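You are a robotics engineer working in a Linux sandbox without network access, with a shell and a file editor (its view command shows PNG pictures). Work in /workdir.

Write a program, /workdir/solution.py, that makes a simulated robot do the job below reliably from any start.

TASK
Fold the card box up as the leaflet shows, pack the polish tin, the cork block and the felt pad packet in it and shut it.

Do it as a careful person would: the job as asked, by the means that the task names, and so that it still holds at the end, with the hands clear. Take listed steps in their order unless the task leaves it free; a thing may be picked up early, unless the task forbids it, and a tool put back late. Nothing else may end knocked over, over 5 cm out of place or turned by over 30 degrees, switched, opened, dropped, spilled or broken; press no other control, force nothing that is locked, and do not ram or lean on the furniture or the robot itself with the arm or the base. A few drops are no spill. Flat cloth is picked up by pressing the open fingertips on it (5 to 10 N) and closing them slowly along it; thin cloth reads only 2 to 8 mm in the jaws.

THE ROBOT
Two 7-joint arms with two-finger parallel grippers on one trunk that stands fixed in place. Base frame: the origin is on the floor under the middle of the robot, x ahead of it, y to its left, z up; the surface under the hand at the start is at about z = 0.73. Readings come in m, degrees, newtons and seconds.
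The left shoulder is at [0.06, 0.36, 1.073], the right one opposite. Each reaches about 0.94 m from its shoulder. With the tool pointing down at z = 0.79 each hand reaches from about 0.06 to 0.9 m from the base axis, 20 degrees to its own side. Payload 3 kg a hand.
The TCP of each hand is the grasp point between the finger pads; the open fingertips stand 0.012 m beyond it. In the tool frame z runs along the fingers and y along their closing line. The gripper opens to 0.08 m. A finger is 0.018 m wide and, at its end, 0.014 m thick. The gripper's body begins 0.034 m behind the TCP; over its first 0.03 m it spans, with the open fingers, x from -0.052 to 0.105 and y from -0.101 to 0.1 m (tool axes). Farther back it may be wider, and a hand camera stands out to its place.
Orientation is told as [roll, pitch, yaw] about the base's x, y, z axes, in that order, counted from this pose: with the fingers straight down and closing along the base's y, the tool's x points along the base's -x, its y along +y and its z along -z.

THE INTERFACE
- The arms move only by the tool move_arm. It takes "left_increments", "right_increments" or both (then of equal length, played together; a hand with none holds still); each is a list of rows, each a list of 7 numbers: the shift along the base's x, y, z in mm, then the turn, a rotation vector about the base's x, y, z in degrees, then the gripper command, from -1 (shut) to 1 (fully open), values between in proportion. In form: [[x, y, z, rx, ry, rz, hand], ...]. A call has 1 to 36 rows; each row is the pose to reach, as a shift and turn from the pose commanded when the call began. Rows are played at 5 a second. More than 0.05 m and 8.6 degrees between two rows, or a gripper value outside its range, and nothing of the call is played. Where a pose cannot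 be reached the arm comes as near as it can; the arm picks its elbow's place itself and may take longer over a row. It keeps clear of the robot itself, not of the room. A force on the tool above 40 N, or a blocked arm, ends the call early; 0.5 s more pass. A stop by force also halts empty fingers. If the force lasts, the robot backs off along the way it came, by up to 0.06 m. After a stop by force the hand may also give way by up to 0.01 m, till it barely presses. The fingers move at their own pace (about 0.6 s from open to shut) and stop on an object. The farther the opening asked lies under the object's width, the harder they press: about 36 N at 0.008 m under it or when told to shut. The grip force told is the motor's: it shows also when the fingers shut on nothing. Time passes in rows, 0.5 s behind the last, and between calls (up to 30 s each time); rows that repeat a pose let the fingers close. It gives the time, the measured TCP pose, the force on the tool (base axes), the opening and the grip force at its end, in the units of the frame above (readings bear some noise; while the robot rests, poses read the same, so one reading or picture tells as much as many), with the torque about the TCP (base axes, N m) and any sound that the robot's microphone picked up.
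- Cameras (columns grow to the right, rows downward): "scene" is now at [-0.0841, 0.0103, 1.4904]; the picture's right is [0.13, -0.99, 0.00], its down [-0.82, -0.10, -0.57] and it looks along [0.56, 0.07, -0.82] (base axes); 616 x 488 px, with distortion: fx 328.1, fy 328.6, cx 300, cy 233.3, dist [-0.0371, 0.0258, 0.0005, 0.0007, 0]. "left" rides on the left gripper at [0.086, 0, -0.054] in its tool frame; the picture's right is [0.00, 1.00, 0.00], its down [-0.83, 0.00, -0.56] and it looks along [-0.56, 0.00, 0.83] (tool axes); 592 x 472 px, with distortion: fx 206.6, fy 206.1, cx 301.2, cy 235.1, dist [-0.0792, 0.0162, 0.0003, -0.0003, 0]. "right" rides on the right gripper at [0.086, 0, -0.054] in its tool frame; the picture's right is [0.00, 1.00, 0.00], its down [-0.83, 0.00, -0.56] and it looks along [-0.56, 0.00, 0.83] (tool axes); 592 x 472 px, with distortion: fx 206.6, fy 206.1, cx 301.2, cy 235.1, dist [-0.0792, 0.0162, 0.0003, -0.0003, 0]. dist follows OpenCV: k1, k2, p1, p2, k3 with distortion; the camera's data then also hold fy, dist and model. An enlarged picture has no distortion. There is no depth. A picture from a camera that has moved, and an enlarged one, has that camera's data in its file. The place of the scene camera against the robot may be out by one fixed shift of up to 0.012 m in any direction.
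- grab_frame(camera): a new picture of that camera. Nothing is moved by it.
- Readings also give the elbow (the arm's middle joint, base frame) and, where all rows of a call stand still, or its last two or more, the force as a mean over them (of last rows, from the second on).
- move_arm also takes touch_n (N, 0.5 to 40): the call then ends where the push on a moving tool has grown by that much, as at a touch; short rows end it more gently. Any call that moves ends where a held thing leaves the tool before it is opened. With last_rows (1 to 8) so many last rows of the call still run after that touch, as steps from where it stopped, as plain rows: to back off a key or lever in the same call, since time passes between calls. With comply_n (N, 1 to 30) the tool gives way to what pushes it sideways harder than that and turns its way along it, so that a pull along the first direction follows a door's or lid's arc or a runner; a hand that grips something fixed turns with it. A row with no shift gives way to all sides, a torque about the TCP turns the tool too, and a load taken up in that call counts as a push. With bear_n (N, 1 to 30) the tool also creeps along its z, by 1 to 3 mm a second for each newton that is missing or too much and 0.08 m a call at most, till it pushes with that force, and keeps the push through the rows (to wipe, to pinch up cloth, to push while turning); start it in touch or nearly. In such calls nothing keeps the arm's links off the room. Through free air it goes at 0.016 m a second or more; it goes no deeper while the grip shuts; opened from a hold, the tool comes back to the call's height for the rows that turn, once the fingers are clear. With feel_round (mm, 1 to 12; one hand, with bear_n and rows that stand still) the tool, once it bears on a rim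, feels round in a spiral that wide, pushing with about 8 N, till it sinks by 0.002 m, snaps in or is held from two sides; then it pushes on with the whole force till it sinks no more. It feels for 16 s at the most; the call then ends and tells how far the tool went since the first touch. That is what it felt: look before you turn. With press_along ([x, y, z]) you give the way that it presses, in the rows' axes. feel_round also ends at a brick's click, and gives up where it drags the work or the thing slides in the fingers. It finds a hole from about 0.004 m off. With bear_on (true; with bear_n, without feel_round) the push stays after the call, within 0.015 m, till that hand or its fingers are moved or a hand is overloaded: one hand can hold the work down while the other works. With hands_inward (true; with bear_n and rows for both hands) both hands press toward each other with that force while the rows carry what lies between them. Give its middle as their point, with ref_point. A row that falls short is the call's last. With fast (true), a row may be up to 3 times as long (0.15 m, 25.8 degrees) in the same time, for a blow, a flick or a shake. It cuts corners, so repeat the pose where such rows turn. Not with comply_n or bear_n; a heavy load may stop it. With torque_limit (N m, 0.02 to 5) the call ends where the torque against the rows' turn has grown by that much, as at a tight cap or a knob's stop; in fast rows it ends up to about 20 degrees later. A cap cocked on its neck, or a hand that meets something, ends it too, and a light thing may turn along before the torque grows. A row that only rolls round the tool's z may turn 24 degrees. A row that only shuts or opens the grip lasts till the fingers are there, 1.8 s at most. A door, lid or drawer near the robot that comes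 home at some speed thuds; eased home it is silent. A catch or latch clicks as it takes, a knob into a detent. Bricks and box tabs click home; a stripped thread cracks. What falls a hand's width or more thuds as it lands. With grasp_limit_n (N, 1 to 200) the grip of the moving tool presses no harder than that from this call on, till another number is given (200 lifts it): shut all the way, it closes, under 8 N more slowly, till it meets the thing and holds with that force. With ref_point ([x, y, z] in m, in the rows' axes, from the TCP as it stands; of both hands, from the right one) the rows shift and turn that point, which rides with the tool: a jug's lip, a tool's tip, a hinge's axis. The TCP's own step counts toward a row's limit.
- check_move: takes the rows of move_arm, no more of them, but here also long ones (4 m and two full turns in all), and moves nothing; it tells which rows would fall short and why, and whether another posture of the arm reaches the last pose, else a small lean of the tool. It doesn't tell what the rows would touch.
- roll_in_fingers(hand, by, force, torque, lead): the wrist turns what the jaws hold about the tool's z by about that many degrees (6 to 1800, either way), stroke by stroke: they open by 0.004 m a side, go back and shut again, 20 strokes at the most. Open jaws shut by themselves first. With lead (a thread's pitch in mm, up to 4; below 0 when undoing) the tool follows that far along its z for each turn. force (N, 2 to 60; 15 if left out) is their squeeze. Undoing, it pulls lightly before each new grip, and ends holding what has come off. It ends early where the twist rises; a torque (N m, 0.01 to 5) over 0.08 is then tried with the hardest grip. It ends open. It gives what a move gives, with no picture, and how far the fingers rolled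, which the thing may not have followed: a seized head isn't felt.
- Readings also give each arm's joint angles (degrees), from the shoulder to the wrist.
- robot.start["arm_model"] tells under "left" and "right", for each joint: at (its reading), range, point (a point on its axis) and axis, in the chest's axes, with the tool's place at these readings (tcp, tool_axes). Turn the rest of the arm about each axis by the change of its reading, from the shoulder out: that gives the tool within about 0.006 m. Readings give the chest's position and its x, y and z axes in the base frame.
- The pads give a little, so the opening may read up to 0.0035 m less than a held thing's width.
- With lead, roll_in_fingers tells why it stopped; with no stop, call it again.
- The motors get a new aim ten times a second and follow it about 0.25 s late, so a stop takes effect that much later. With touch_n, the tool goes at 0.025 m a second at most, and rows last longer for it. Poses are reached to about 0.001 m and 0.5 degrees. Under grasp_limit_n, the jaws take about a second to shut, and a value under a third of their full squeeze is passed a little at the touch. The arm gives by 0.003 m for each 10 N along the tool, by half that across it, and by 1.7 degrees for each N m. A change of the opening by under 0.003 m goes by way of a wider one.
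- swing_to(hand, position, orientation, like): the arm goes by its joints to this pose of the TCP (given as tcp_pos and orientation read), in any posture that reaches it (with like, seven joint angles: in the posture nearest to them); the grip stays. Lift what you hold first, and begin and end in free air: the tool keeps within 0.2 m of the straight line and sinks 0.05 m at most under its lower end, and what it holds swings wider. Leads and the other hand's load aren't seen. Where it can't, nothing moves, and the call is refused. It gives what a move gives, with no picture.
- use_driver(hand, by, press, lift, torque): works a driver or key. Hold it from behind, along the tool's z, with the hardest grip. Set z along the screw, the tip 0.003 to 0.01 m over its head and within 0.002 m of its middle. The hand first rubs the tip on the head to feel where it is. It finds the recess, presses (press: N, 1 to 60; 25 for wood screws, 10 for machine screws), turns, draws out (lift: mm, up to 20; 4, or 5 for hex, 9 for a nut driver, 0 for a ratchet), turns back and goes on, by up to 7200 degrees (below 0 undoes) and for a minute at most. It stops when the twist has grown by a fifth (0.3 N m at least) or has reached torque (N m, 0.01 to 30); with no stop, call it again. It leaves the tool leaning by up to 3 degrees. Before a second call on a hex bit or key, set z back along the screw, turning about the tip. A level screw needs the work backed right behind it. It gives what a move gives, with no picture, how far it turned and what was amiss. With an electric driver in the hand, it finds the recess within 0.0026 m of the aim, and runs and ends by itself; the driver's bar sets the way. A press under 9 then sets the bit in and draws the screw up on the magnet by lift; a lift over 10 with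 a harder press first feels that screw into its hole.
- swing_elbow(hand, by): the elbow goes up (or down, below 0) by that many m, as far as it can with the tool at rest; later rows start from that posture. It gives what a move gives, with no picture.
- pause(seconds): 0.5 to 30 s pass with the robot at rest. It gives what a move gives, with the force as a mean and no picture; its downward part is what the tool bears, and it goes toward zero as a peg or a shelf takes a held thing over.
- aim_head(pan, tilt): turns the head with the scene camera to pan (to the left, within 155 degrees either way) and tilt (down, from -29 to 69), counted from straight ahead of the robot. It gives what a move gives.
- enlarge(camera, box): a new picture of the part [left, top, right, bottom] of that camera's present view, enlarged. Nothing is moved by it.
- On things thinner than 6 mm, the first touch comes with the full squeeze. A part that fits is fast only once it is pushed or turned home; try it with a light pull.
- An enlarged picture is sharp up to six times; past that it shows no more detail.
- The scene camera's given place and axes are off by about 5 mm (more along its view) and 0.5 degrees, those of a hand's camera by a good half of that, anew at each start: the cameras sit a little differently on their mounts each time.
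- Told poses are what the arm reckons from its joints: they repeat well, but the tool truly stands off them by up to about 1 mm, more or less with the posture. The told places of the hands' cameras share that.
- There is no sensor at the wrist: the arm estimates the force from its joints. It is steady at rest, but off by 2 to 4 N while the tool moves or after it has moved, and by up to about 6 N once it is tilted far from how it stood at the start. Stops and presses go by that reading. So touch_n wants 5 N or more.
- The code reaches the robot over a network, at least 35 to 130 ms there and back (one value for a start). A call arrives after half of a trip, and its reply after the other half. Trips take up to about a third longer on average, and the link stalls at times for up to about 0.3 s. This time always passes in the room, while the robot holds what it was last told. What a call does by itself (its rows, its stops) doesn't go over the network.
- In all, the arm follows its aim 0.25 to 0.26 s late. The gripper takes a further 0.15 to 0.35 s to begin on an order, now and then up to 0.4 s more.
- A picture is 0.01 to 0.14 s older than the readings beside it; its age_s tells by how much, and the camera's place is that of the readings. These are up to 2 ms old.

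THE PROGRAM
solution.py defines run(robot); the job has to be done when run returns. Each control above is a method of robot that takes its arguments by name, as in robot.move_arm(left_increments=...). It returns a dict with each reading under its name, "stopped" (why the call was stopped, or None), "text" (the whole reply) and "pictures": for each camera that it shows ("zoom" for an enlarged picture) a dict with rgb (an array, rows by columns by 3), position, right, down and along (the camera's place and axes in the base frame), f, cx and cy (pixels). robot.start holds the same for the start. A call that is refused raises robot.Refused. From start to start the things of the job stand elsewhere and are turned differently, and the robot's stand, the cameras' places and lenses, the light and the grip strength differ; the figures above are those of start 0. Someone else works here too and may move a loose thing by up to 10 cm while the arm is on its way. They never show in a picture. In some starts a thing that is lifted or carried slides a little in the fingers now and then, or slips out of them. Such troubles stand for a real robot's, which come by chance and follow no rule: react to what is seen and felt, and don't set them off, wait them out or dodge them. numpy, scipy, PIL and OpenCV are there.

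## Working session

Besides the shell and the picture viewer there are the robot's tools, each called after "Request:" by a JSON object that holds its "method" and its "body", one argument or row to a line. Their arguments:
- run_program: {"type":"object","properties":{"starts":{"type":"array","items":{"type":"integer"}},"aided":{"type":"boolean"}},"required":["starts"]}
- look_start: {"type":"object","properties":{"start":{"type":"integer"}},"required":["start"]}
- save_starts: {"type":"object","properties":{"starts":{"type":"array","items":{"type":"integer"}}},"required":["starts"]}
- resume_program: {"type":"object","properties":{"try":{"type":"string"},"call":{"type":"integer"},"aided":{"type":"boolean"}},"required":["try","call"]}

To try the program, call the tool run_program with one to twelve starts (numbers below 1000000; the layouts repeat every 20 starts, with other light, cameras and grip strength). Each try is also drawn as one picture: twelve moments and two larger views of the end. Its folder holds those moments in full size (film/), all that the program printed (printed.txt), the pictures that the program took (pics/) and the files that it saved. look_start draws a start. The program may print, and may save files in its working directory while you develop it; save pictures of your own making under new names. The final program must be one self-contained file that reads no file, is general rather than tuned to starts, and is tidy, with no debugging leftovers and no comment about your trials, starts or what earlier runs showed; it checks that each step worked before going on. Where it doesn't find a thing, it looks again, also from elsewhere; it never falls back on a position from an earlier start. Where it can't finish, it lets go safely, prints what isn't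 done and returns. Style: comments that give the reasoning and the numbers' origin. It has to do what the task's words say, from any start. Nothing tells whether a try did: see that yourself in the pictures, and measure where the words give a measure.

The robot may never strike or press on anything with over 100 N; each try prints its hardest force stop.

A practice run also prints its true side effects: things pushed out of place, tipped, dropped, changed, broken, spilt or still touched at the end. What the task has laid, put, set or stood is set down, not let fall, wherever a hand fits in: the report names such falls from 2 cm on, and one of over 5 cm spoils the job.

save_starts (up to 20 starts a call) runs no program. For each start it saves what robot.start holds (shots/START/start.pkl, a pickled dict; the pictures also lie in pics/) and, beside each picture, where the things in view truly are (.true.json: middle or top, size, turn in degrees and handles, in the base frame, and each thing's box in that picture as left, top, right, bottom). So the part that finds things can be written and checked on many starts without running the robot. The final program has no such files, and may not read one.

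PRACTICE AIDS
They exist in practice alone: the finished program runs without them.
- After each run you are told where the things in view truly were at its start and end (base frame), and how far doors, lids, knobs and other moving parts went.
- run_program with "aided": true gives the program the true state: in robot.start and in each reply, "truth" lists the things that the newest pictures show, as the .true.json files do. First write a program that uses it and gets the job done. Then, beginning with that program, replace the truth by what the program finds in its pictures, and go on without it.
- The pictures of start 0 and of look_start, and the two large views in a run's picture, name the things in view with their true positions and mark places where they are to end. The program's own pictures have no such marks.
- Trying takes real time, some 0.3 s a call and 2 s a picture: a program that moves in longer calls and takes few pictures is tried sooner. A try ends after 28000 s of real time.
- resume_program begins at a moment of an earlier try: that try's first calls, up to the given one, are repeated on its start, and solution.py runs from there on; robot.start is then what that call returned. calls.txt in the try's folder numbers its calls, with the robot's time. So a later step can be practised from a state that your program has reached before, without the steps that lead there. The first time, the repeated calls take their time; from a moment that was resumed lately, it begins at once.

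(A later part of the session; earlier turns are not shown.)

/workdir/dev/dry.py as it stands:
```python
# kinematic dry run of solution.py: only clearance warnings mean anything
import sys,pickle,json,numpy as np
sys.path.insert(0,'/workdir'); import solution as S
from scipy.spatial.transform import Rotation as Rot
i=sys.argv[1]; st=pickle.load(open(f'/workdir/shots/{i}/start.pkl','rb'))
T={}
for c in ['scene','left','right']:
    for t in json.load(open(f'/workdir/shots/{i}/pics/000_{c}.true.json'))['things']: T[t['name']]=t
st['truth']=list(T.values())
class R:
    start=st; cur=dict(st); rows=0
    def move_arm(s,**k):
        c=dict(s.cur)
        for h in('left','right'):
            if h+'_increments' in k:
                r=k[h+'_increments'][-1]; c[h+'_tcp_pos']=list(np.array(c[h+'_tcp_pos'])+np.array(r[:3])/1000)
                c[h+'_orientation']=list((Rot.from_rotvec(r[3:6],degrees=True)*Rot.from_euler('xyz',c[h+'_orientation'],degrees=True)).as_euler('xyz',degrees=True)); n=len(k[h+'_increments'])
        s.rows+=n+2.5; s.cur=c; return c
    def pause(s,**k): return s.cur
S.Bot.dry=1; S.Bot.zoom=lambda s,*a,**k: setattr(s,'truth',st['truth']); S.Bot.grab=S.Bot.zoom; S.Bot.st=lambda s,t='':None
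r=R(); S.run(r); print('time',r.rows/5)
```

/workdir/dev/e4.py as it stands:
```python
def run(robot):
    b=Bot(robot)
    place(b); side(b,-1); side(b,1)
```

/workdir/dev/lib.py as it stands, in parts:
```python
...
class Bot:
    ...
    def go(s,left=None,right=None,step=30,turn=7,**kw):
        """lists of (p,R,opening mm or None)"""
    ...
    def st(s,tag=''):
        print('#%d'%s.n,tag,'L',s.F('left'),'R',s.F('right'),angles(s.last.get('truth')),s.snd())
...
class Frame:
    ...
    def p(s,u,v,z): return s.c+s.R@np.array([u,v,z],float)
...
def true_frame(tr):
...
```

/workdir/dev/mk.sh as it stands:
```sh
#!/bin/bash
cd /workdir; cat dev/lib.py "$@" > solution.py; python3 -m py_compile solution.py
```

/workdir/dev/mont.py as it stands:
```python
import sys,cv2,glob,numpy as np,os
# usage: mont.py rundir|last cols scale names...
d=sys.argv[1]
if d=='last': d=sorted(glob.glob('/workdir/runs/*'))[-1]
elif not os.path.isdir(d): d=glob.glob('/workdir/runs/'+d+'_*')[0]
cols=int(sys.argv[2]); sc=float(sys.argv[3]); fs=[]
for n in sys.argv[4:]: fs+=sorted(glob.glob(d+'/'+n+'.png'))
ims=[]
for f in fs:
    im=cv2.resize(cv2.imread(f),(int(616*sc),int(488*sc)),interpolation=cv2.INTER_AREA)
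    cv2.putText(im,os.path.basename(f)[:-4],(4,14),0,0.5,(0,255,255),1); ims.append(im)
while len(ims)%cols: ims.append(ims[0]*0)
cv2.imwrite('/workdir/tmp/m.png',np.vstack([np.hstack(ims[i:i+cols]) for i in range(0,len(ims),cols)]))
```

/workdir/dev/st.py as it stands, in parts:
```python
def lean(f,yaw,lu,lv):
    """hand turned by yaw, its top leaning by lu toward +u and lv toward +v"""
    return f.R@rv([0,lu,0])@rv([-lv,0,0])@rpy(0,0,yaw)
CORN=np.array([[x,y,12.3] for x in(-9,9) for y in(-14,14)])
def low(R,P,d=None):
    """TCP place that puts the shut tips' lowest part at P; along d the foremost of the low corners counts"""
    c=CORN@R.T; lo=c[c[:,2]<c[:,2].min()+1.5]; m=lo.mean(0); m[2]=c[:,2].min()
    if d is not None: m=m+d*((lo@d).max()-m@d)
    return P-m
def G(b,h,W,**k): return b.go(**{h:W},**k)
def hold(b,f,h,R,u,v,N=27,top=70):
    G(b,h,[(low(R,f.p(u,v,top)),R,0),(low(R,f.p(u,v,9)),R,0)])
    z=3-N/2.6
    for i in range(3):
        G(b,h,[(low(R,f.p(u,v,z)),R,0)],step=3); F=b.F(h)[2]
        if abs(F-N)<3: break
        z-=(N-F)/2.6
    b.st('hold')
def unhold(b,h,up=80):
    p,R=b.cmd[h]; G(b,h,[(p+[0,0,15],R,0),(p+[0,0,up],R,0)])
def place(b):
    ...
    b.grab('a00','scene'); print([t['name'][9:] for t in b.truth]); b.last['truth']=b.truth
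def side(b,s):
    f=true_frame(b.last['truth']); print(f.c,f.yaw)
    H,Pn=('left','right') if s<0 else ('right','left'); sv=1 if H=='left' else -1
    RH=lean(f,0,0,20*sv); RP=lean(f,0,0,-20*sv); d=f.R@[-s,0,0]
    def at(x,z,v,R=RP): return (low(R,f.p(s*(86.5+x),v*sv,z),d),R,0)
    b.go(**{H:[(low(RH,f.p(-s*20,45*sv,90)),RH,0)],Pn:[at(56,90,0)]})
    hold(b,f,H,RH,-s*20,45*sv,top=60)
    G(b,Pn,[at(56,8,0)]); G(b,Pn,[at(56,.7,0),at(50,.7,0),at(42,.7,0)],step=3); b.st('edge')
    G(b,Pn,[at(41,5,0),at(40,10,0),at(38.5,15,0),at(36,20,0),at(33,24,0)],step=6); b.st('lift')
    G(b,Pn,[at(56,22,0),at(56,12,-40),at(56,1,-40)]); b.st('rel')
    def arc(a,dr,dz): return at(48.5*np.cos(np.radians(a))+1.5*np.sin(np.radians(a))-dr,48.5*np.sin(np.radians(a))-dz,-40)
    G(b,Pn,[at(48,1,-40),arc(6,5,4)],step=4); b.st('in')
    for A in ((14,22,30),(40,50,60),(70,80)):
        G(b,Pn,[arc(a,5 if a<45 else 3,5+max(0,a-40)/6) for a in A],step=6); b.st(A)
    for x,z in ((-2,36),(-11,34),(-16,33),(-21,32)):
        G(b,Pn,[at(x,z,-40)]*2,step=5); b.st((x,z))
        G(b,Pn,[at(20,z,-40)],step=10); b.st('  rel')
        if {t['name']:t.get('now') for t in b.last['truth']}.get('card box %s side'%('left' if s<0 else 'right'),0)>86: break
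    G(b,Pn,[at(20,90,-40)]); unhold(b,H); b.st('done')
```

```bash
cd /workdir; ls start0/pics pics tmp shots/18 shots/18/pics runs/011_start18 runs/011_start18/film; cat shots/18/pics/000_scene.true.json | python3 -c "import json,sys; d=json.load(sys.stdin); [print(t) for t in d['things']]" | cut -c1-420
```

```text
pics:

runs/011_start18:
a00.png
calls.txt
film
film.png
pics
printed.txt
solution.py

runs/011_start18/film:
00_0s.png
01_3s.png
02_14s.png
03_20s.png
04_26s.png
05_35s.png
06_47s.png
07_52s.png
08_59s.png
09_64s.png
10_80s.png
11_80s.png

shots/18:
pics
start.pkl

shots/18/pics:
000_left.json
000_left.png
000_left.true.json
000_right.json
000_right.png
000_right.true.json
000_scene.json
000_scene.png
000_scene.true.json

start0/pics:
000_left.json
000_left.png
000_right.json
000_right.png
000_scene.json
000_scene.png

tmp:
bl.png
geo.py
lf.png
m.png
m0.png
m12.png
m18.png
m6.png
rect.png
rect.py
rect_raw.png
top.py
{'name': 'card box', 'centre': [0.617, -0.029, 0.731], 'size': [0.173, 0.183, 0.003], 'yaw': 1.0, 'tilt': 0, 'foot_top_z': [0.73, 0.733], 'box': [280, 224, 406, 308]}
{'name': 'polish tin', 'centre': [0.541, -0.353, 0.74], 'size': [0.054, 0.054, 0.02], 'yaw': 129.0, 'tilt': 0, 'foot_top_z': [0.73, 0.75], 'box': [393, 386, 431, 425]}
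{'name': 'card box inside', 'top': [0.617, -0.027, 0.733], 'size': [0.146, 0.146], 'yaw': 1.0}
{'name': 'cork block', 'centre': [0.659, -0.32, 0.739], 'size': [0.07, 0.044, 0.019], 'yaw': 30.0, 'tilt': 0, 'foot_top_z': [0.73, 0.749], 'box': [438, 336, 480, 384]}
{'name': 'felt pad packet', 'centre': [0.55, 0.424, 0.74], 'size': [0.066, 0.046, 0.02], 'yaw': 58.0, 'tilt': 0, 'foot_top_z': [0.73, 0.75], 'box': [214, 151, 238, 171]}
{'name': 'card box lid', 'centre': [0.612, 0.198, 0.731], 'moves': 'turns', 'axis': [1.0, 0.02, 0.0], 'pivot': [0.614, 0.111, 0.731], 'now': 0.0, 'shut_open': [90.0, 0.0], 'box': [239, 175, 340, 235]}
{'name': 'card box right lid wing', 'centre': [0.713, 0.203, 0.731], 'handles': [[0.726, 0.214, 0.731]], 'moves': 'turns', 'axis': [0.02, -1.0, 0.0], 'pivot': [0.694, 0.199, 0.731], 'now': 0.0, 'shut_open': [90.0, 0.0], 'box': [304, 175, 343, 211]}
{'name': 'card box left lid wing', 'centre': [0.511, 0.199, 0.731], 'handles': [[0.498, 0.209, 0.731]], 'moves': 'turns', 'axis': [-0.02, 1.0, 0.0], 'pivot': [0.53, 0.196, 0.731], 'now': 0.0, 'shut_open': [90.0, 0.0], 'box': [228, 196, 271, 235]}
{'name': 'card box back wall', 'centre': [0.615, 0.087, 0.731], 'moves': 'turns', 'axis': [1.0, 0.02, 0.0], 'pivot': [0.615, 0.063, 0.731], 'now': -0.0, 'shut_open': [90.0, 0.0], 'box': [270, 212, 354, 249]}
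{'name': 'card box lid flap', 'centre': [0.61, 0.303, 0.731], 'handles': [[0.61, 0.316, 0.731]], 'moves': 'turns', 'axis': [1.0, 0.02, 0.0], 'pivot': [0.61, 0.284, 0.731], 'now': 0.0, 'shut_open': [90.0, 0.0], 'box': [240, 169, 300, 193]}
{'name': 'card box right back ear', 'centre': [0.725, 0.089, 0.731], 'handles': [[0.72, 0.109, 0.731]], 'moves': 'turns', 'axis': [1.0, 0.02, 0.0], 'pivot': [0.726, 0.062, 0.731], 'now': 0.0, 'shut_open': [90.0, 0.0], 'box': [342, 207, 372, 224]}
{'name': 'card box left back ear', 'centre': [0.504, 0.084, 0.731], 'handles': [[0.513, 0.105, 0.731]], 'moves': 'turns', 'axis': [1.0, 0.02, 0.0], 'pivot': [0.504, 0.057, 0.731], 'now': 0.0, 'shut_open': [90.0, 0.0], 'box': [254, 235, 280, 257]}
{'name': 'card box inner wall', 'centre': [0.621, -0.199, 0.731], 'handles': [[0.621, -0.214, 0.731]], 'moves': 'turns', 'axis': [-1.0, -0.02, 0.0], 'pivot': [0.62, -0.175, 0.731], 'now': 0.0, 'shut_open': [90.0, 0.0], 'box': [346, 294, 440, 347]}
{'name': 'leaflet', 'centre': [0.875, 0.05, 0.863], 'size': [0.42, 0.193, 0.265], 'yaw': -80.0, 'tilt': 0, 'foot_top_z': [0.73, 0.995], 'box': [330, 84, 523, 275]}
{'name': 'card box wall top', 'centre': [0.62, -0.172, 0.731], 'moves': 'turns', 'axis': [-1.0, -0.02, 0.0], 'pivot': [0.62, -0.168, 0.731], 'now': -0.0, 'shut_open': [90.0, 0.0], 'box': [344, 292, 423, 329]}
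{'name': 'card box front wall', 'centre': [0.62, -0.144, 0.731], 'moves': 'turns', 'axis': [-1.0, -0.02, 0.0], 'pivot': [0.619, -0.12, 0.731], 'now': -0.0, 'shut_open': [90.0, 0.0], 'box': [327, 276, 423, 327]}
```

View /workdir/shots/18/pics/000_scene.png

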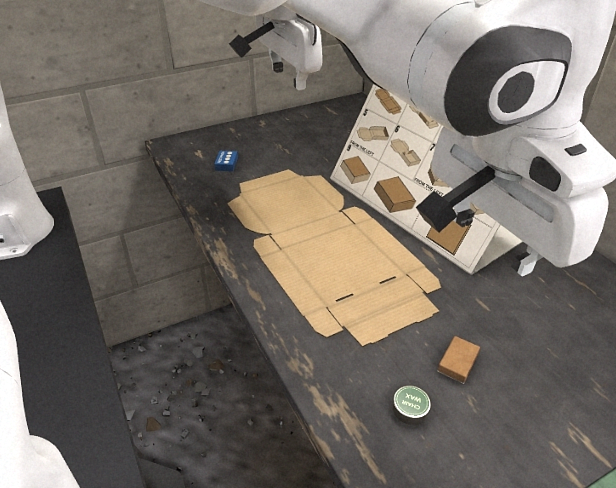

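View /workdir/tmp/lf.png

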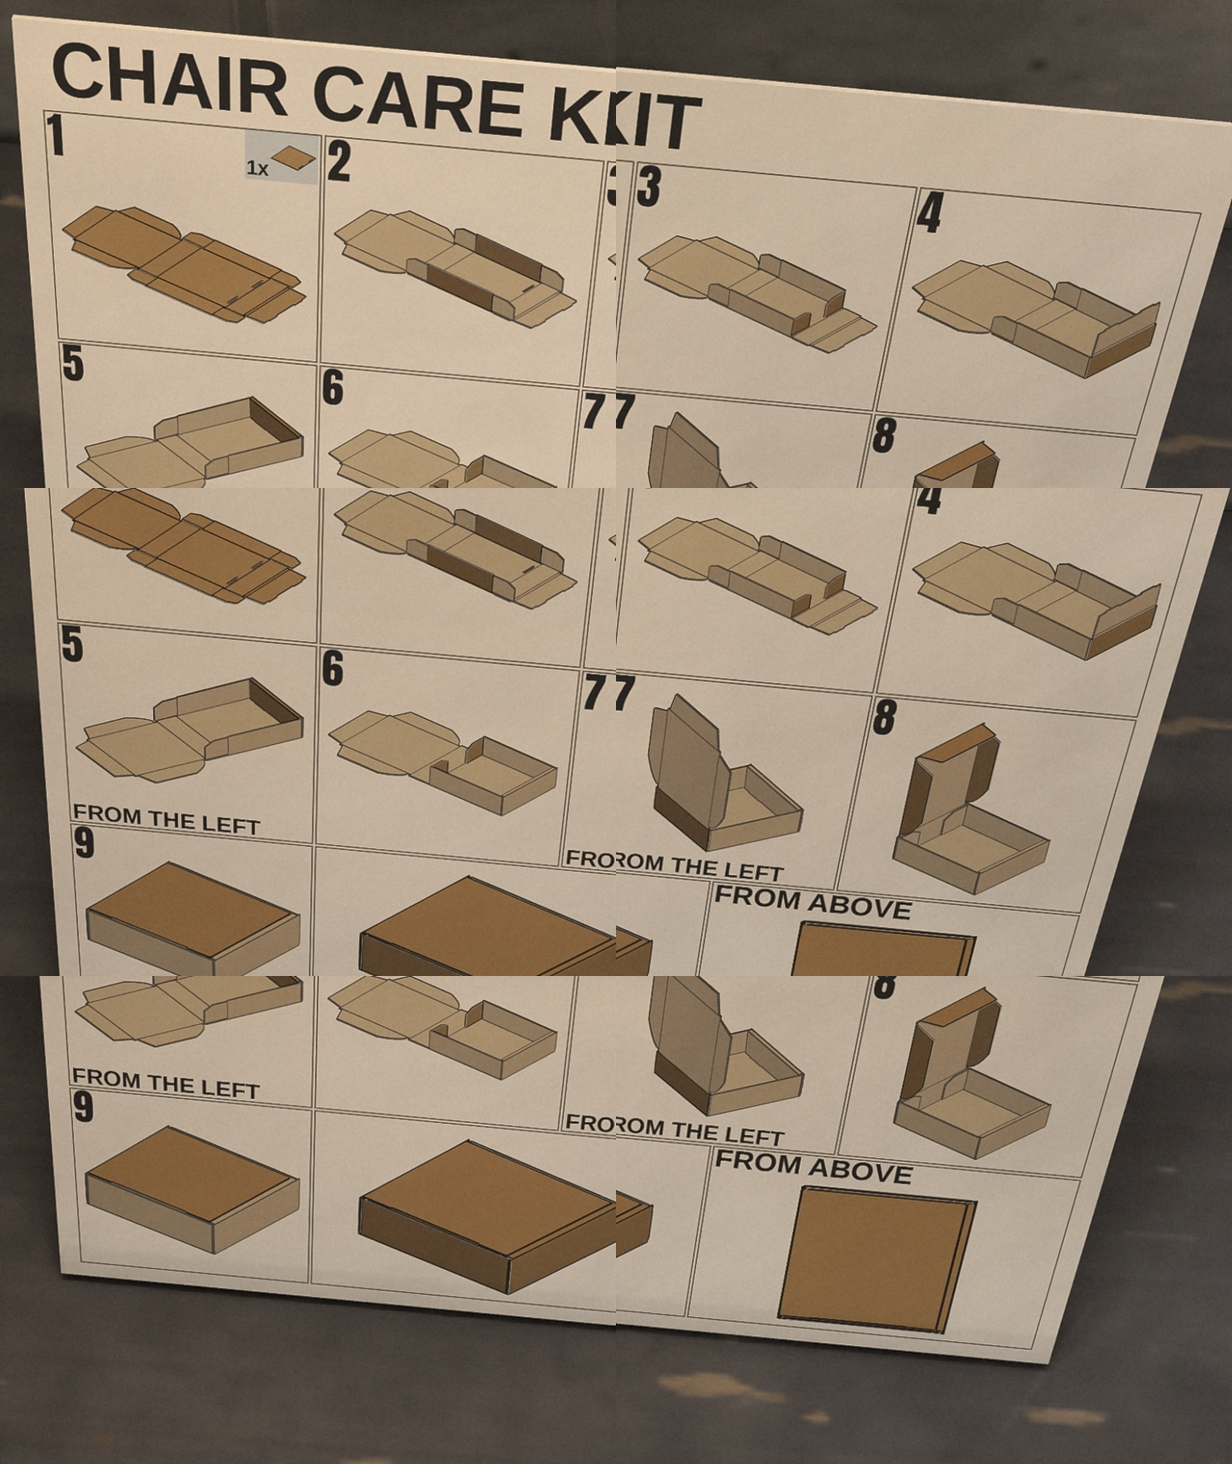

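View /workdir/tmp/rect.png

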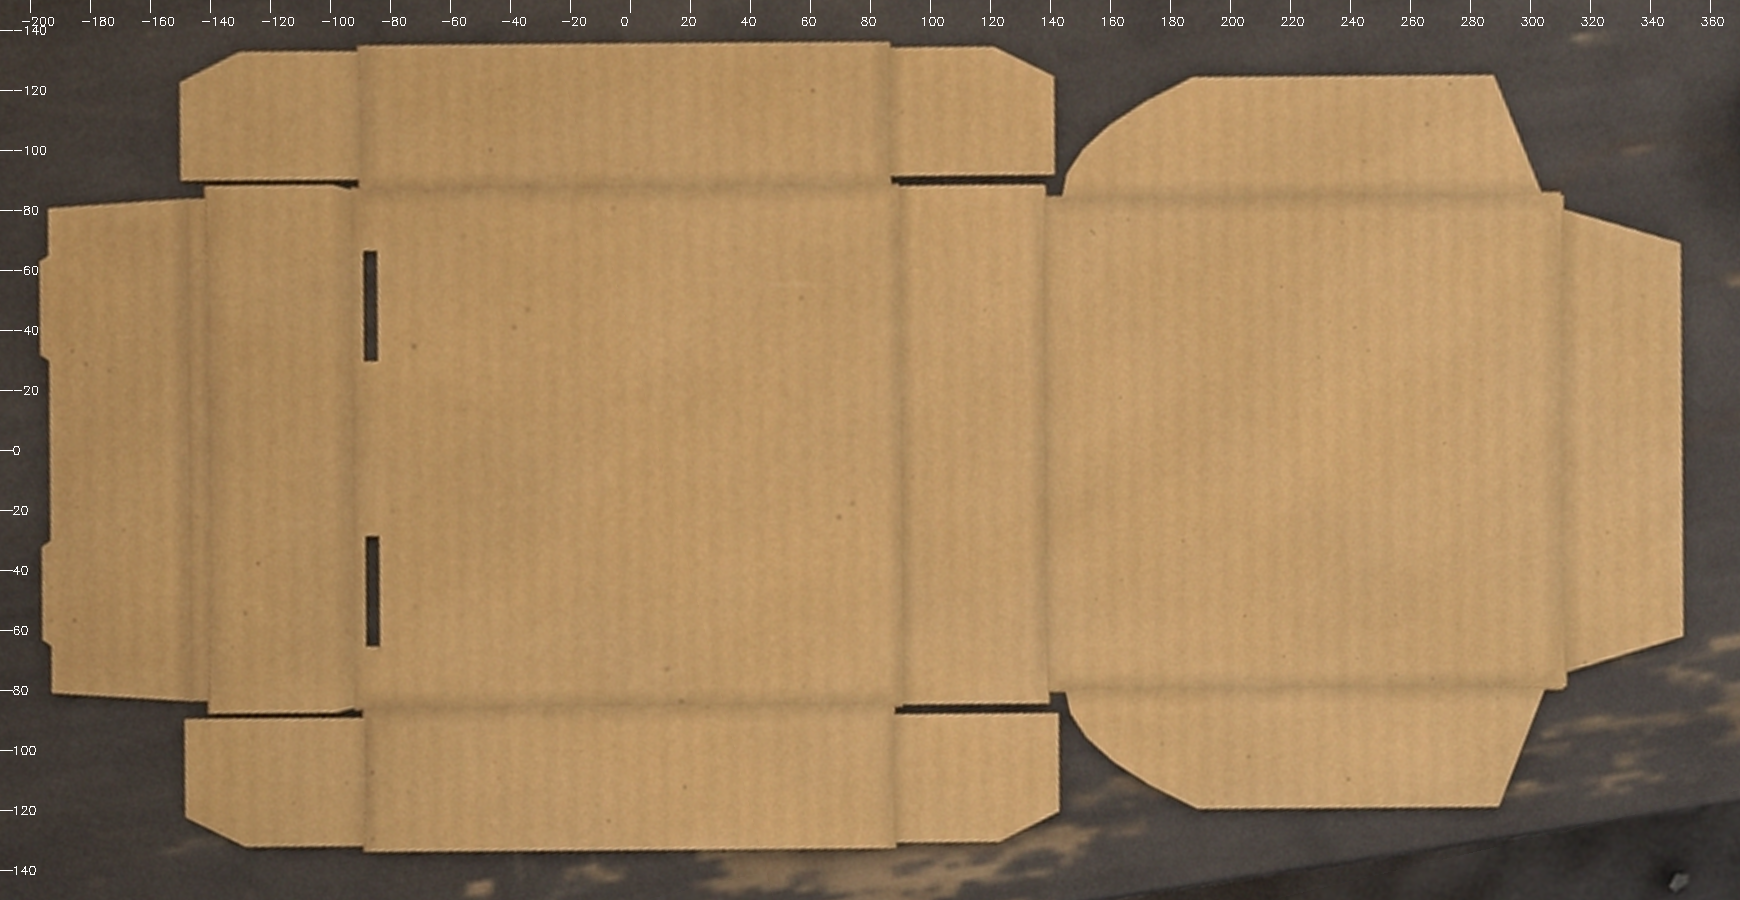

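```bash
cd /workdir; python3 - <<'E'
s=open('dev/st.py').read()
i=s.index('def side(b,s):')
s=s[:i]+'''def now(b,n): return {t['name']:t.get('now') for t in b.last['truth']}.get('card box '+n,0)
def side(b,s):
    f=true_frame(b.last['truth']); print(f.c,f.yaw)
    H,Pn='left','right'
    RH=lean(f,0,0,14); RP=lean(f,90,0,-18); d=f.R@[-s,0,0]
    def at(x,z,v,R=RP): return (low(R,f.p(s*(86.5+x),v,z),d),R,0)
    b.go(**{H:[(low(RH,f.p(-s*15,55,90)),RH,0)],Pn:[at(56,90,0)]})
    hold(b,f,H,RH,-s*15,55,top=60)
    G(b,Pn,[at(56,8,0)]); G(b,Pn,[at(56,.7,0),at(50,.7,0),at(42,.7,0)],step=3); b.st('edge')
    G(b,Pn,[at(41,5,0),at(40,10,0),at(38.5,15,0),at(36,20,0),at(33,24,0)],step=6); b.st('lift')
    G(b,Pn,[at(56,22,0),at(56,1,0)]); b.st('rel')
    def arc(a,dr,dz,v): return at(48.5*np.cos(np.radians(a))+1.5*np.sin(np.radians(a))-dr,48.5*np.sin(np.radians(a))-dz,v)
    G(b,Pn,[at(48,1,0),arc(6,5,4,0)],step=4); b.st('in')
    for A in ((14,22,30),(40,50)):
        G(b,Pn,[arc(a,4,6,0) for a in A],step=6); b.st(A)
    V=-50
    G(b,Pn,[at(56,25,0),at(56,14,V)]); b.st('rel')
    for A in ((30,40,50),(60,70,80)):
        G(b,Pn,[arc(a,3,7+max(0,a-40)/10,V) for a in A],step=6); b.st(A)
    for x,z in ((-2,37),(-12,36),(-16,35),(-20,34),(-24,33)):
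        G(b,Pn,[at(x,z,V)]*2,step=5); b.st((x,z))
        G(b,Pn,[at(20,z,V)],step=10); b.st('  rel')
        if now(b,'left side' if s<0 else 'right side')>86: break
    G(b,Pn,[at(20,90,V)]); unhold(b,H); b.st('done')
def corner(R,P,n):
    """TCP so that the shut tips' foremost corner along n lies at P (height: lowest corner)"""
    c=CORN@R.T; k=c@n; w=np.exp((k-k.max())/1.5); m=w@c/w.sum(); m=m+n*(k.max()-m@n); m[2]=c[:,2].min()
    return P-m
def ear(b,f,Pn,s,e,RP,ends=(105,113,120)):
    def at(a,r=40,z=25,off=0):
        a=np.radians(a); t=np.array([-s*np.sin(a),e*np.cos(a),0]); n=np.array([-s*np.cos(a),-e*np.sin(a),0])
        return (corner(RP,f.p(*(np.array([s*86.5,e*88.3,z])+r*t-(1.5+off)*n)),f.R@n),RP,0)
    G(b,Pn,[at(-15,z=80),at(-15)])
    G(b,Pn,[at(a) for a in range(0,91,10)]); b.st('ear 90')
    for a in ends:
        G(b,Pn,[at(a)]*2,step=8); b.st(a)
        G(b,Pn,[at(70)],step=12); b.st('  rel')
        if now(b,('left ' if s<0 else 'right ')+('front' if e<0 else 'back')+' ear')>84: break
    G(b,Pn,[at(70,z=80)])
def front_ears(b):
    f=true_frame(b.last['truth']); print(f.c,f.yaw)
    hold(b,f,'left',lean(f,0,0,14),0,75,N=20)
    for s in (1,-1): ear(b,f,'right',s,-1,lean(f,90,0,-18))
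'''
open('dev/st.py','w').write(s)
open('dev/e4.py','w').write('''def run(robot):
    b=Bot(robot)
    place(b); side(b,-1); side(b,1); front_ears(b)
''')
d=open('dev/dry.py').read()
d=d.replace("r=R(); S.run(r)","S.Bot.F=lambda s,h: np.array([0,0,(733+12.3-s.cmd[h][0][2]+3)*2.6])\nr=R(); S.run(r)")
open('dev/dry.py','w').write(d)
E
dev/mk.sh dev/st.py dev/e4.py; python3 dev/dry.py 18 | tail -40
```

```text
['', 'n', 'inside', 'k', 'packet', 'lid', 'right lid wing', 'left lid wing', 'back wall', 'lid flap', 'right back ear', 'left back ear', 'inner wall', '', 'wall top', 'front wall']
[617. -29. 730.] 1.2811616946420656
CLEAR hands 11 table 18 (call 18)
CLEAR hands 2 table 18 (call 21)
CLEAR hands 2 table 18 (call 22)
CLEAR hands 2 table 18 (call 23)
CLEAR hands 2 table 18 (call 24)
CLEAR hands 3 table 18 (call 25)
CLEAR hands 1 table 18 (call 26)
CLEAR hands 2 table 18 (call 27)
CLEAR hands 1 table 18 (call 28)
CLEAR hands 2 table 18 (call 29)
CLEAR hands 2 table 18 (call 30)
CLEAR hands 3 table 18 (call 31)
CLEAR hands 5 table 18 (call 32)
CLEAR hands 5 table 33 (call 33)
[617. -29. 730.] 1.2811616946420656
CLEAR hands 1 table 100 (call 34)
CLEAR hands 11 table 18 (call 43)
CLEAR hands 2 table 18 (call 46)
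CLEAR hands 2 table 18 (call 47)
CLEAR hands 2 table 18 (call 48)
CLEAR hands 2 table 18 (call 49)
CLEAR hands 3 table 18 (call 50)
CLEAR hands 1 table 18 (call 51)
CLEAR hands 2 table 18 (call 52)
CLEAR hands 1 table 18 (call 53)
CLEAR hands 2 table 18 (call 54)
CLEAR hands 2 table 18 (call 55)
CLEAR hands 3 table 18 (call 56)
CLEAR hands 5 table 18 (call 57)
CLEAR hands 5 table 33 (call 58)
[617. -29. 730.] 1.2811616946420656
CLEAR hands 10 table 35 (call 59)
time 139.2
```

```bash
cd /workdir; sed -i 's/RH=lean(f,0,0,14); RP=lean(f,90,0,-18)/RH=lean(f,0,0,16); RP=lean(f,90,0,-22)/; s/-s\*15,55/-s*15,72/g; s/V=-50/V=-62/; s/G(b,Pn,\[at(20,90,V)\])/G(b,Pn,[at(20,90,V),at(20,100,V-40)])/; s/at(56,90,0)\]})/at(56,100,-100)]}); G(b,Pn,[at(56,90,0)])/' dev/st.py; dev/mk.sh dev/st.py dev/e4.py; python3 dev/dry.py 18 | tail -40
```

```text
['', 'n', 'inside', 'k', 'packet', 'lid', 'right lid wing', 'left lid wing', 'back wall', 'lid flap', 'right back ear', 'left back ear', 'inner wall', '', 'wall top', 'front wall']
[617. -29. 730.] 1.2811616946420656
CLEAR hands 11 table 15 (call 19)
[617. -29. 730.] 1.2811616946420656
CLEAR hands 11 table 15 (call 45)
[617. -29. 730.] 1.2811616946420656
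time 142.6
```

Request:
{"method": "run_program", "body": {
  "starts": [18],
  "aided": true
}}

```text
start 18: the program ran to its end; ended at 144 s after 82 calls; force stops 0; side effects: care box is still touched; picture: runs/012_start18/film.png
truly, at the start (base frame, m): card box middle [0.617, -0.029, 0.731], turned 1.0 degrees; polish tin middle [0.541, -0.353, 0.74], turned 129.0 degrees; card box inside top [0.617, -0.027, 0.733], turned 1.0 degrees; cork block middle [0.659, -0.32, 0.739], turned 30.0 degrees; felt pad packet middle [0.55, 0.424, 0.74], turned 58.0 degrees; card box lid middle [0.612, 0.198, 0.731], turned to 0.0 degrees (shut 90.0, open 0.0); card box right lid wing middle [0.713, 0.203, 0.731], turned to 0.0 degrees (shut 90.0, open 0.0); card box left lid wing middle [0.511, 0.199, 0.731], turned to 0.0 degrees (shut 90.0, open 0.0); card box back wall middle [0.615, 0.087, 0.731], turned to -0.0 degrees (shut 90.0, open 0.0); card box lid flap middle [0.61, 0.303, 0.731], turned to 0.0 degrees (shut 90.0, open 0.0); card box right back ear middle [0.725, 0.089, 0.731], turned to 0.0 degrees (shut 90.0, open 0.0); card box left back ear middle [0.504, 0.084, 0.731], turned to 0.0 degrees (shut 90.0, open 0.0); card box inner wall middle [0.621, -0.199, 0.731], turned to 0.0 degrees (shut 90.0, open 0.0); leaflet middle [0.875, 0.05, 0.863], turned -80.0 degrees; card box wall top middle [0.62, -0.172, 0.731], turned to -0.0 degrees (shut 90.0, open 0.0); card box front wall middle [0.62, -0.144, 0.731], turned to -0.0 degrees (shut 90.0, open 0.0)
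truly, at the end (base frame, m): card box middle [0.517, -0.003, 0.731], turned -4.0 degrees; polish tin middle [0.541, -0.353, 0.74], turned 129.0 degrees; card box inside top [0.517, -0.001, 0.733], turned -4.0 degrees; cork block middle [0.659, -0.32, 0.739], turned 30.0 degrees; felt pad packet middle [0.55, 0.424, 0.74], turned 58.0 degrees; card box back wall middle [0.525, 0.113, 0.732], turned to 0.2 degrees (shut 90.0, open 0.0); card box left front ear middle [0.399, -0.113, 0.733], turned to -0.0 degrees (shut 90.0, open 0.0); card box front wall middle [0.51, -0.118, 0.732], turned to 0.1 degrees (shut 90.0, open 0.0); card box wall top middle [0.508, -0.146, 0.732], turned to -0.0 degrees (shut 90.0, open 0.0); card box right back ear middle [0.627, 0.106, 0.749], turned to 0.1 degrees (shut 90.0, open 0.0); card box inner wall middle [0.506, -0.173, 0.732], turned to -0.0 degrees (shut 90.0, open 0.0); card box right side middle [0.62, -0.009, 0.749], turned to 48.0 degrees (shut 90.0, open 0.0); card box left back ear middle [0.415, 0.119, 0.733], turned to 0.1 degrees (shut 90.0, open 0.0); card box left side middle [0.407, 0.004, 0.733], turned to 3.8 degrees (shut 90.0, open 0.0); card box lid middle [0.532, 0.223, 0.732], turned to -0.2 degrees (shut 90.0, open 0.0); card box right front ear middle [0.613, -0.127, 0.749], turned to -1.5 degrees (shut 90.0, open 0.0)
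truly, parts that move: card box lid turns from 90 (shut) to 0 (open) degrees: 0 at the start, -0.3 to 0 on the way, -0.2 at the end; card box right lid wing turns from 90 (shut) to 0 (open) degrees: 0 at the start, 0 to 0 on the way, 0 at the end; card box left lid wing turns from 90 (shut) to 0 (open) degrees: 0 at the start, 0 to 0 on the way, 0 at the end; card box back wall turns from 90 (shut) to 0 (open) degrees: -0 at the start, -0 to 0.3 on the way, 0.2 at the end; card box lid flap turns from 90 (shut) to 0 (open) degrees: 0 at the start, 0 to 0 on the way, 0 at the end; card box right back ear turns from 90 (shut) to 0 (open) degrees: 0 at the start, 0 to 0.1 on the way, 0.1 at the end; card box left back ear turns from 90 (shut) to 0 (open) degrees: 0 at the start, 0 to 0.1 on the way, 0.1 at the end; card box inner wall turns from 90 (shut) to 0 (open) degrees: 0 at the start, 0 to 0 on the way, -0 at the end
.9  0.1 24.4] R [ 0.3 -0.8  3.7] box 524,-2,731 y1 t0 Rs=22 Ls=4 
#48 (30, 40, 50) L [-5.4 -0.1 24.2] R [7.3 0.5 1.8] box 523,-3,731 y1 t0 Rs=43 Ls=4 
#49 (60, 70, 80) L [-5.6  0.  24.4] R [ 8.3 -0.9  8.8] box 523,-3,731 y1 t0 Rs=73 Ls=4 
#50 (-2, 37) L [-5.6 -0.2 24.5] R [ 7.  -2.3  5. ] box 523,-3,731 y1 t0 Rs=87 Ls=4 
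#51   rel L [-5.7 -0.5 24.9] R [ 1.4 -2.3  1.2] box 523,-3,731 y1 t0 Rs=64 Ls=4 
#52 (-12, 36) L [-5.6  0.  24.5] R [ 6.1 -2.5  3.4] box 523,-3,731 y1 t0 Rs=101 Ls=4 
#53   rel L [-5.8 -0.2 24.2] R [ 1.2 -2.4  1.4] box 523,-3,731 y1 t0 Rs=63 Ls=4 
#54 (-16, 35) L [-5.4 -0.9 24.1] R [6.9 0.4 0.8] box 523,-3,731 y1 t0 Rs=108 Ls=4 
#55   rel L [-6.  -1.3 24.3] R [ 2.3 -1.3  1.2] box 523,-3,731 y1 t0 Rs=62 Ls=4 
#56 (-20, 34) L [-4.8 -1.8 23.7] R [7.2 0.3 0.6] box 522,-4,731 y0 t0 Rs=113 Ls=4 
#57   rel L [-4.6 -2.1 23.4] R [ 2.  -0.5  3.3] box 522,-4,731 y0 t0 Rs=61 Ls=4 
#58 (-24, 33) L [-5.2 -3.  24. ] R [ 6.9 -0.3  0.9] box 521,-4,731 y-1 t0 Rs=120 Ls=4 
#59   rel L [-4.4 -3.  23.6] R [ 0.3 -1.5  3.2] box 521,-4,731 y-1 t0 Rs=62 Ls=4 
#61 done L [0.  0.6 1.2] R [ 0.7 -0.4  1.2] box 520,-3,731 y-1 t0 Rs=62 Ls=4 
[520.  -3. 730.] -0.8243428208451462
#64 hold L [-4.   2.1 17.7] R [ 1.  -1.4  1.9] box 520,-3,731 y-1 t0 Rs=62 Ls=4 
#66 ear 90 L [-3.   2.4 17.8] R [ 0.6 -0.8  2. ] box 517,-2,731 y-4 t0 Rs=48 Ls=4 Rfe=-2 
#67 105 L [-2.7  1.8 17.2] R [ 0.5 -0.3  1.1] box 517,-3,731 y-4 t0 Rs=48 Ls=4 Rfe=-2 
#68   rel L [-2.9  1.8 17.3] R [-1.5 -0.5  2.7] box 517,-3,731 y-4 t0 Rs=48 Ls=4 Rfe=-2 
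#69 113 L [-2.7  1.6 17.1] R [ 0.8 -0.5  1.7] box 517,-3,731 y-4 t0 Rs=48 Ls=4 Rfe=-2 
#70   rel L [-2.3  1.4 16.5] R [ 2.3 -0.3  0.8] box 517,-3,731 y-4 t0 Rs=48 Ls=4 Rfe=-2 
#71 120 L [-2.4  1.3 16.9] R [ 2.9 -2.6  1.2] box 517,-3,731 y-4 t0 Rs=48 Ls=4 Rfe=-2 
#72   rel L [-2.2  1.2 16.9] R [ 2.1 -0.6  1. ] box 517,-3,731 y-4 t0 Rs=48 Ls=4 Rfe=-2 
#75 ear 90 L [-2.   0.4 16.8] R [-0.1 -1.8  2.7] box 517,-3,731 y-4 t0 Rs=48 Ls=4 Rfe=-2 
#76 105 L [-2.4  0.5 17.1] R [ 2.  -1.5  2. ] box 517,-3,731 y-4 t0 Rs=48 Ls=4 Rfe=-2 
#77   rel L [-1.9  0.7 17.5] R [ 1.2 -0.8  1.5] box 517,-3,731 y-4 t0 Rs=48 Ls=4 Rfe=-2 
#78 113 L [-1.9  0.4 17.5] R [ 2.2 -1.1  2.7] box 517,-3,731 y-4 t0 Rs=48 Ls=4 Rfe=-2 
#79   rel L [-1.8  0.8 17.6] R [ 1.5 -1.9  2.8] box 517,-3,731 y-4 t0 Rs=48 Ls=4 Rfe=-2 
#80 120 L [-1.8  0.6 17.7] R [ 1.8 -0.7  2.2] box 517,-3,731 y-4 t0 Rs=48 Ls=4 Rfe=-2 
#81   rel L [-1.7  0.7 17.4] R [-0.1 -0.2  1.9] box 517,-3,731 y-4 t0 Rs=48 Ls=4 Rfe=-2
```

```bash
cd /workdir; head -40 runs/012_start18/printed.txt; python3 dev/mont.py last 3 0.8 'film/0[2-9]*' 'film/10*'
```

```text
#3 drag L [0.7 0.1 0.2] R [ 1.5 -1.3  2.7] box 534,-5,731 y2 t0  
#5 drag L [0.4 0.7 1.1] R [ 1.7 -1.   1.8] box 523,-1,731 y2 t0  
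['', 'n', 'inside', 'k', 'packet', 'lid flap', 'lid', 'left lid wing', 'right lid wing']
[523.  -1. 730.] 1.8357747405457019
#12 hold L [-6.8  3.7 24.6] R [0.6 1.6 1.9] box 523,-1,731 y2 t0  
#14 edge L [-3.2  2.4 23. ] R [-6.  -1.9  2.6] box 524,-2,731 y2 t0  
#15 lift L [-2.1  1.8 22.5] R [ 1.7 -0.7  1.6] box 526,-2,731 y2 t0 Ls=2 
#16 rel L [-2.   1.7 22.3] R [ 1.  -1.   1.2] box 526,-2,731 y2 t0 Ls=2 
#17 in L [-2.7  1.6 22.7] R [ 0.2 -0.8  1.6] box 526,-2,731 y2 t0 Ls=2 
#18 (14, 22, 30) L [-2.   1.6 22.6] R [ 0.7 -0.9  1.8] box 526,-2,731 y2 t0 Ls=4 
CLEAR hands 11 table 11 (call 19)
#19 (40, 50) L [-2.5  1.8 23.1] R [ 0.5 -1.2  1. ] box 526,-2,731 y2 t0 Ls=4 
#20 rel L [-2.   1.6 23.3] R [ 1.4 -0.5  2.4] box 526,-2,731 y2 t0 Ls=4 
#21 (30, 40, 50) L [-2.2  1.2 23.2] R [ 0.7 -0.4  0.9] box 526,-2,731 y2 t0 Ls=4 
#22 (60, 70, 80) L [-2.3  1.3 23.3] R [ 0.9 -0.7  0.9] box 526,-2,731 y2 t0 Ls=4 
#23 (-2, 37) L [-2.1  1.4 23.3] R [ 0.  -1.2  0.6] box 526,-2,731 y2 t0 Ls=4 
#24   rel L [-2.3  1.2 23.4] R [ 1.4 -2.1  1.1] box 526,-2,731 y2 t0 Ls=4 
#25 (-12, 36) L [-2.   0.7 22.9] R [ 0.6 -0.4  2.2] box 526,-2,731 y2 t0 Ls=4 
#26   rel L [-2.1  1.4 23.5] R [ 2.1 -1.7  0.7] box 526,-2,731 y2 t0 Ls=4 
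#27 (-16, 35) L [-2.1  1.3 23.5] R [ 0.7 -0.4  1.4] box 526,-2,731 y2 t0 Ls=4 
#28   rel L [-1.8  1.3 23.6] R [0.8 0.3 3.9] box 526,-2,731 y2 t0 Ls=4 
#29 (-20, 34) L [-1.7  1.2 24.2] R [0.8 0.  2.7] box 526,-2,731 y2 t0 Ls=4 
#30   rel L [-1.8  1.4 24.2] R [ 0.6 -0.4  2.1] box 526,-2,731 y2 t0 Ls=4 
#31 (-24, 33) L [-2.1  1.8 24.1] R [ 0.7 -1.2  0.8] box 526,-2,731 y2 t0 Ls=4 
#32   rel L [-1.7  0.8 24.1] R [ 0.6 -1.1  2.4] box 526,-2,731 y2 t0 Ls=4 
#34 done L [0.1 0.  0.8] R [ 1.  -0.1  1.8] box 524,-1,731 y2 t0 Ls=4 
[524.  -1. 730.] 2.045408488887233
#39 hold L [-7.   3.5 24.1] R [ 1.9 -0.4  2.8] box 525,-1,731 y2 t0 Ls=4 
#41 edge L [-5.6  2.1 24.7] R [11.3  0.2  0.8] box 524,-2,731 y2 t0 Rs=2 Ls=4 
#42 lift L [-5.7  1.7 24.7] R [10.8 -4.2 -0.6] box 523,-2,731 y2 t0 Rs=32 Ls=4 
#43 rel L [-6.   1.6 25.2] R [ 0.8 -1.2  3.4] box 523,-2,731 y1 t0 Rs=10 Ls=4 
#44 in L [-5.2  1.1 24.5] R [7.  1.6 1.6] box 523,-2,731 y1 t0 Rs=12 Ls=4 
#45 (14, 22, 30) L [-5.1  1.2 24.5] R [ 5.5  1.2 -1.3] box 523,-2,731 y1 t0 Rs=32 Ls=4 
CLEAR hands 11 table 12 (call 46)
#46 (40, 50) L [-5.9  1.1 24.6] R [5.  0.  0.3] box 523,-2,731 y1 t0 Rs=52 Ls=4 
#47 rel L [-5.9  0.1 24.4] R [ 0.3 -0.8  3.7] box 524,-2,731 y1 t0 Rs=22 Ls=4 
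#48 (30, 40, 50) L [-5.4 -0.1 24.2] R [7.3 0.5 1.8] box 523,-3,731 y1 t0 Rs=43 Ls=4 
#49 (60, 70, 80) L [-5.6  0.  24.4] R [ 8.3 -0.9  8.8] box 523,-3,731 y1 t0 Rs=73 Ls=4 
#50 (-2, 37) L [-5.6 -0.2 24.5] R [ 7.  -2.3  5. ] box 523,-3,731 y1 t0 Rs=87 Ls=4 
#51   rel L [-5.7 -0.5 24.9] R [ 1.4 -2.3  1.2] box 523,-3,731 y1 t0 Rs=64 Ls=4 
```

View /workdir/tmp/m.png

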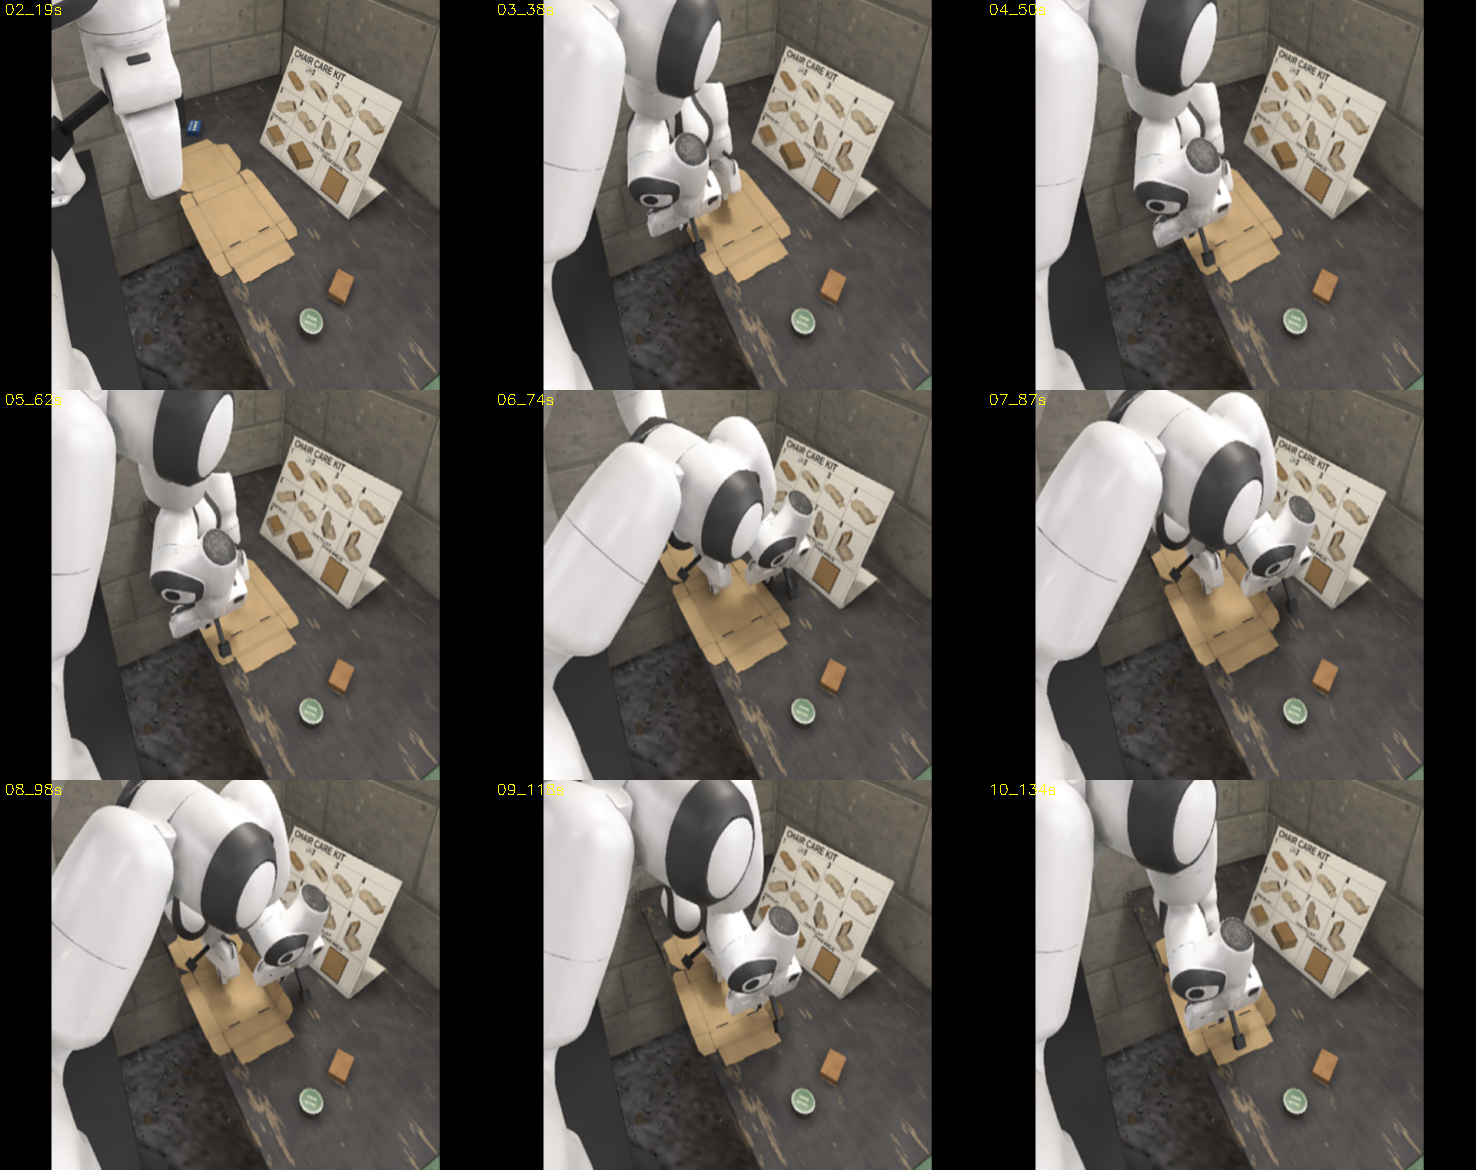

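```bash
cd /workdir
grep -n . runs/012_start18/calls.txt | sed -n '49,54p' | cut -c1-150
cat > dev/e5.py <<'E'
def run(robot):
    b=Bot(robot); s=1
    f=true_frame(b.last['truth']); Pn='right'; RP=lean(f,90,0,-22); d=f.R@[-s,0,0]; V=-62
    def at(x,z,v=V,R=RP): return (low(R,f.p(s*(86.5+x),v,z),d),R,0)
    def arc(a,r=38):
        a=np.radians(a); return at(r*np.cos(a)+1.5*np.sin(a),1.5+r*np.sin(a)-1.5*np.cos(a))
    G(b,Pn,[at(50,30)]); b.st('free')
    for a,w in ((120,0),(120,10),(145,0),(165,0),(180,0),(190,3)):
        G(b,Pn,[at(20,36)]+[arc(x) for x in range(90,a+1,5)],step=10); b.st(a)
        if w: b.last=robot.pause(seconds=w); b.st('  held')
        G(b,Pn,[arc(x) for x in range(a,89,-15)]+[at(20,36),at(45,30)],step=15); b.st('  rel')
    b.last=robot.pause(seconds=20); b.st('  later')
E
dev/mk.sh dev/st.py dev/e5.py
```

```text
49:49 88.6 s move_arm
50:50 89.7 s move_arm
51:51 90.9 s move_arm
52:52 93.0 s move_arm
53:53 94.4 s move_arm
54:54 96.7 s move_arm
```

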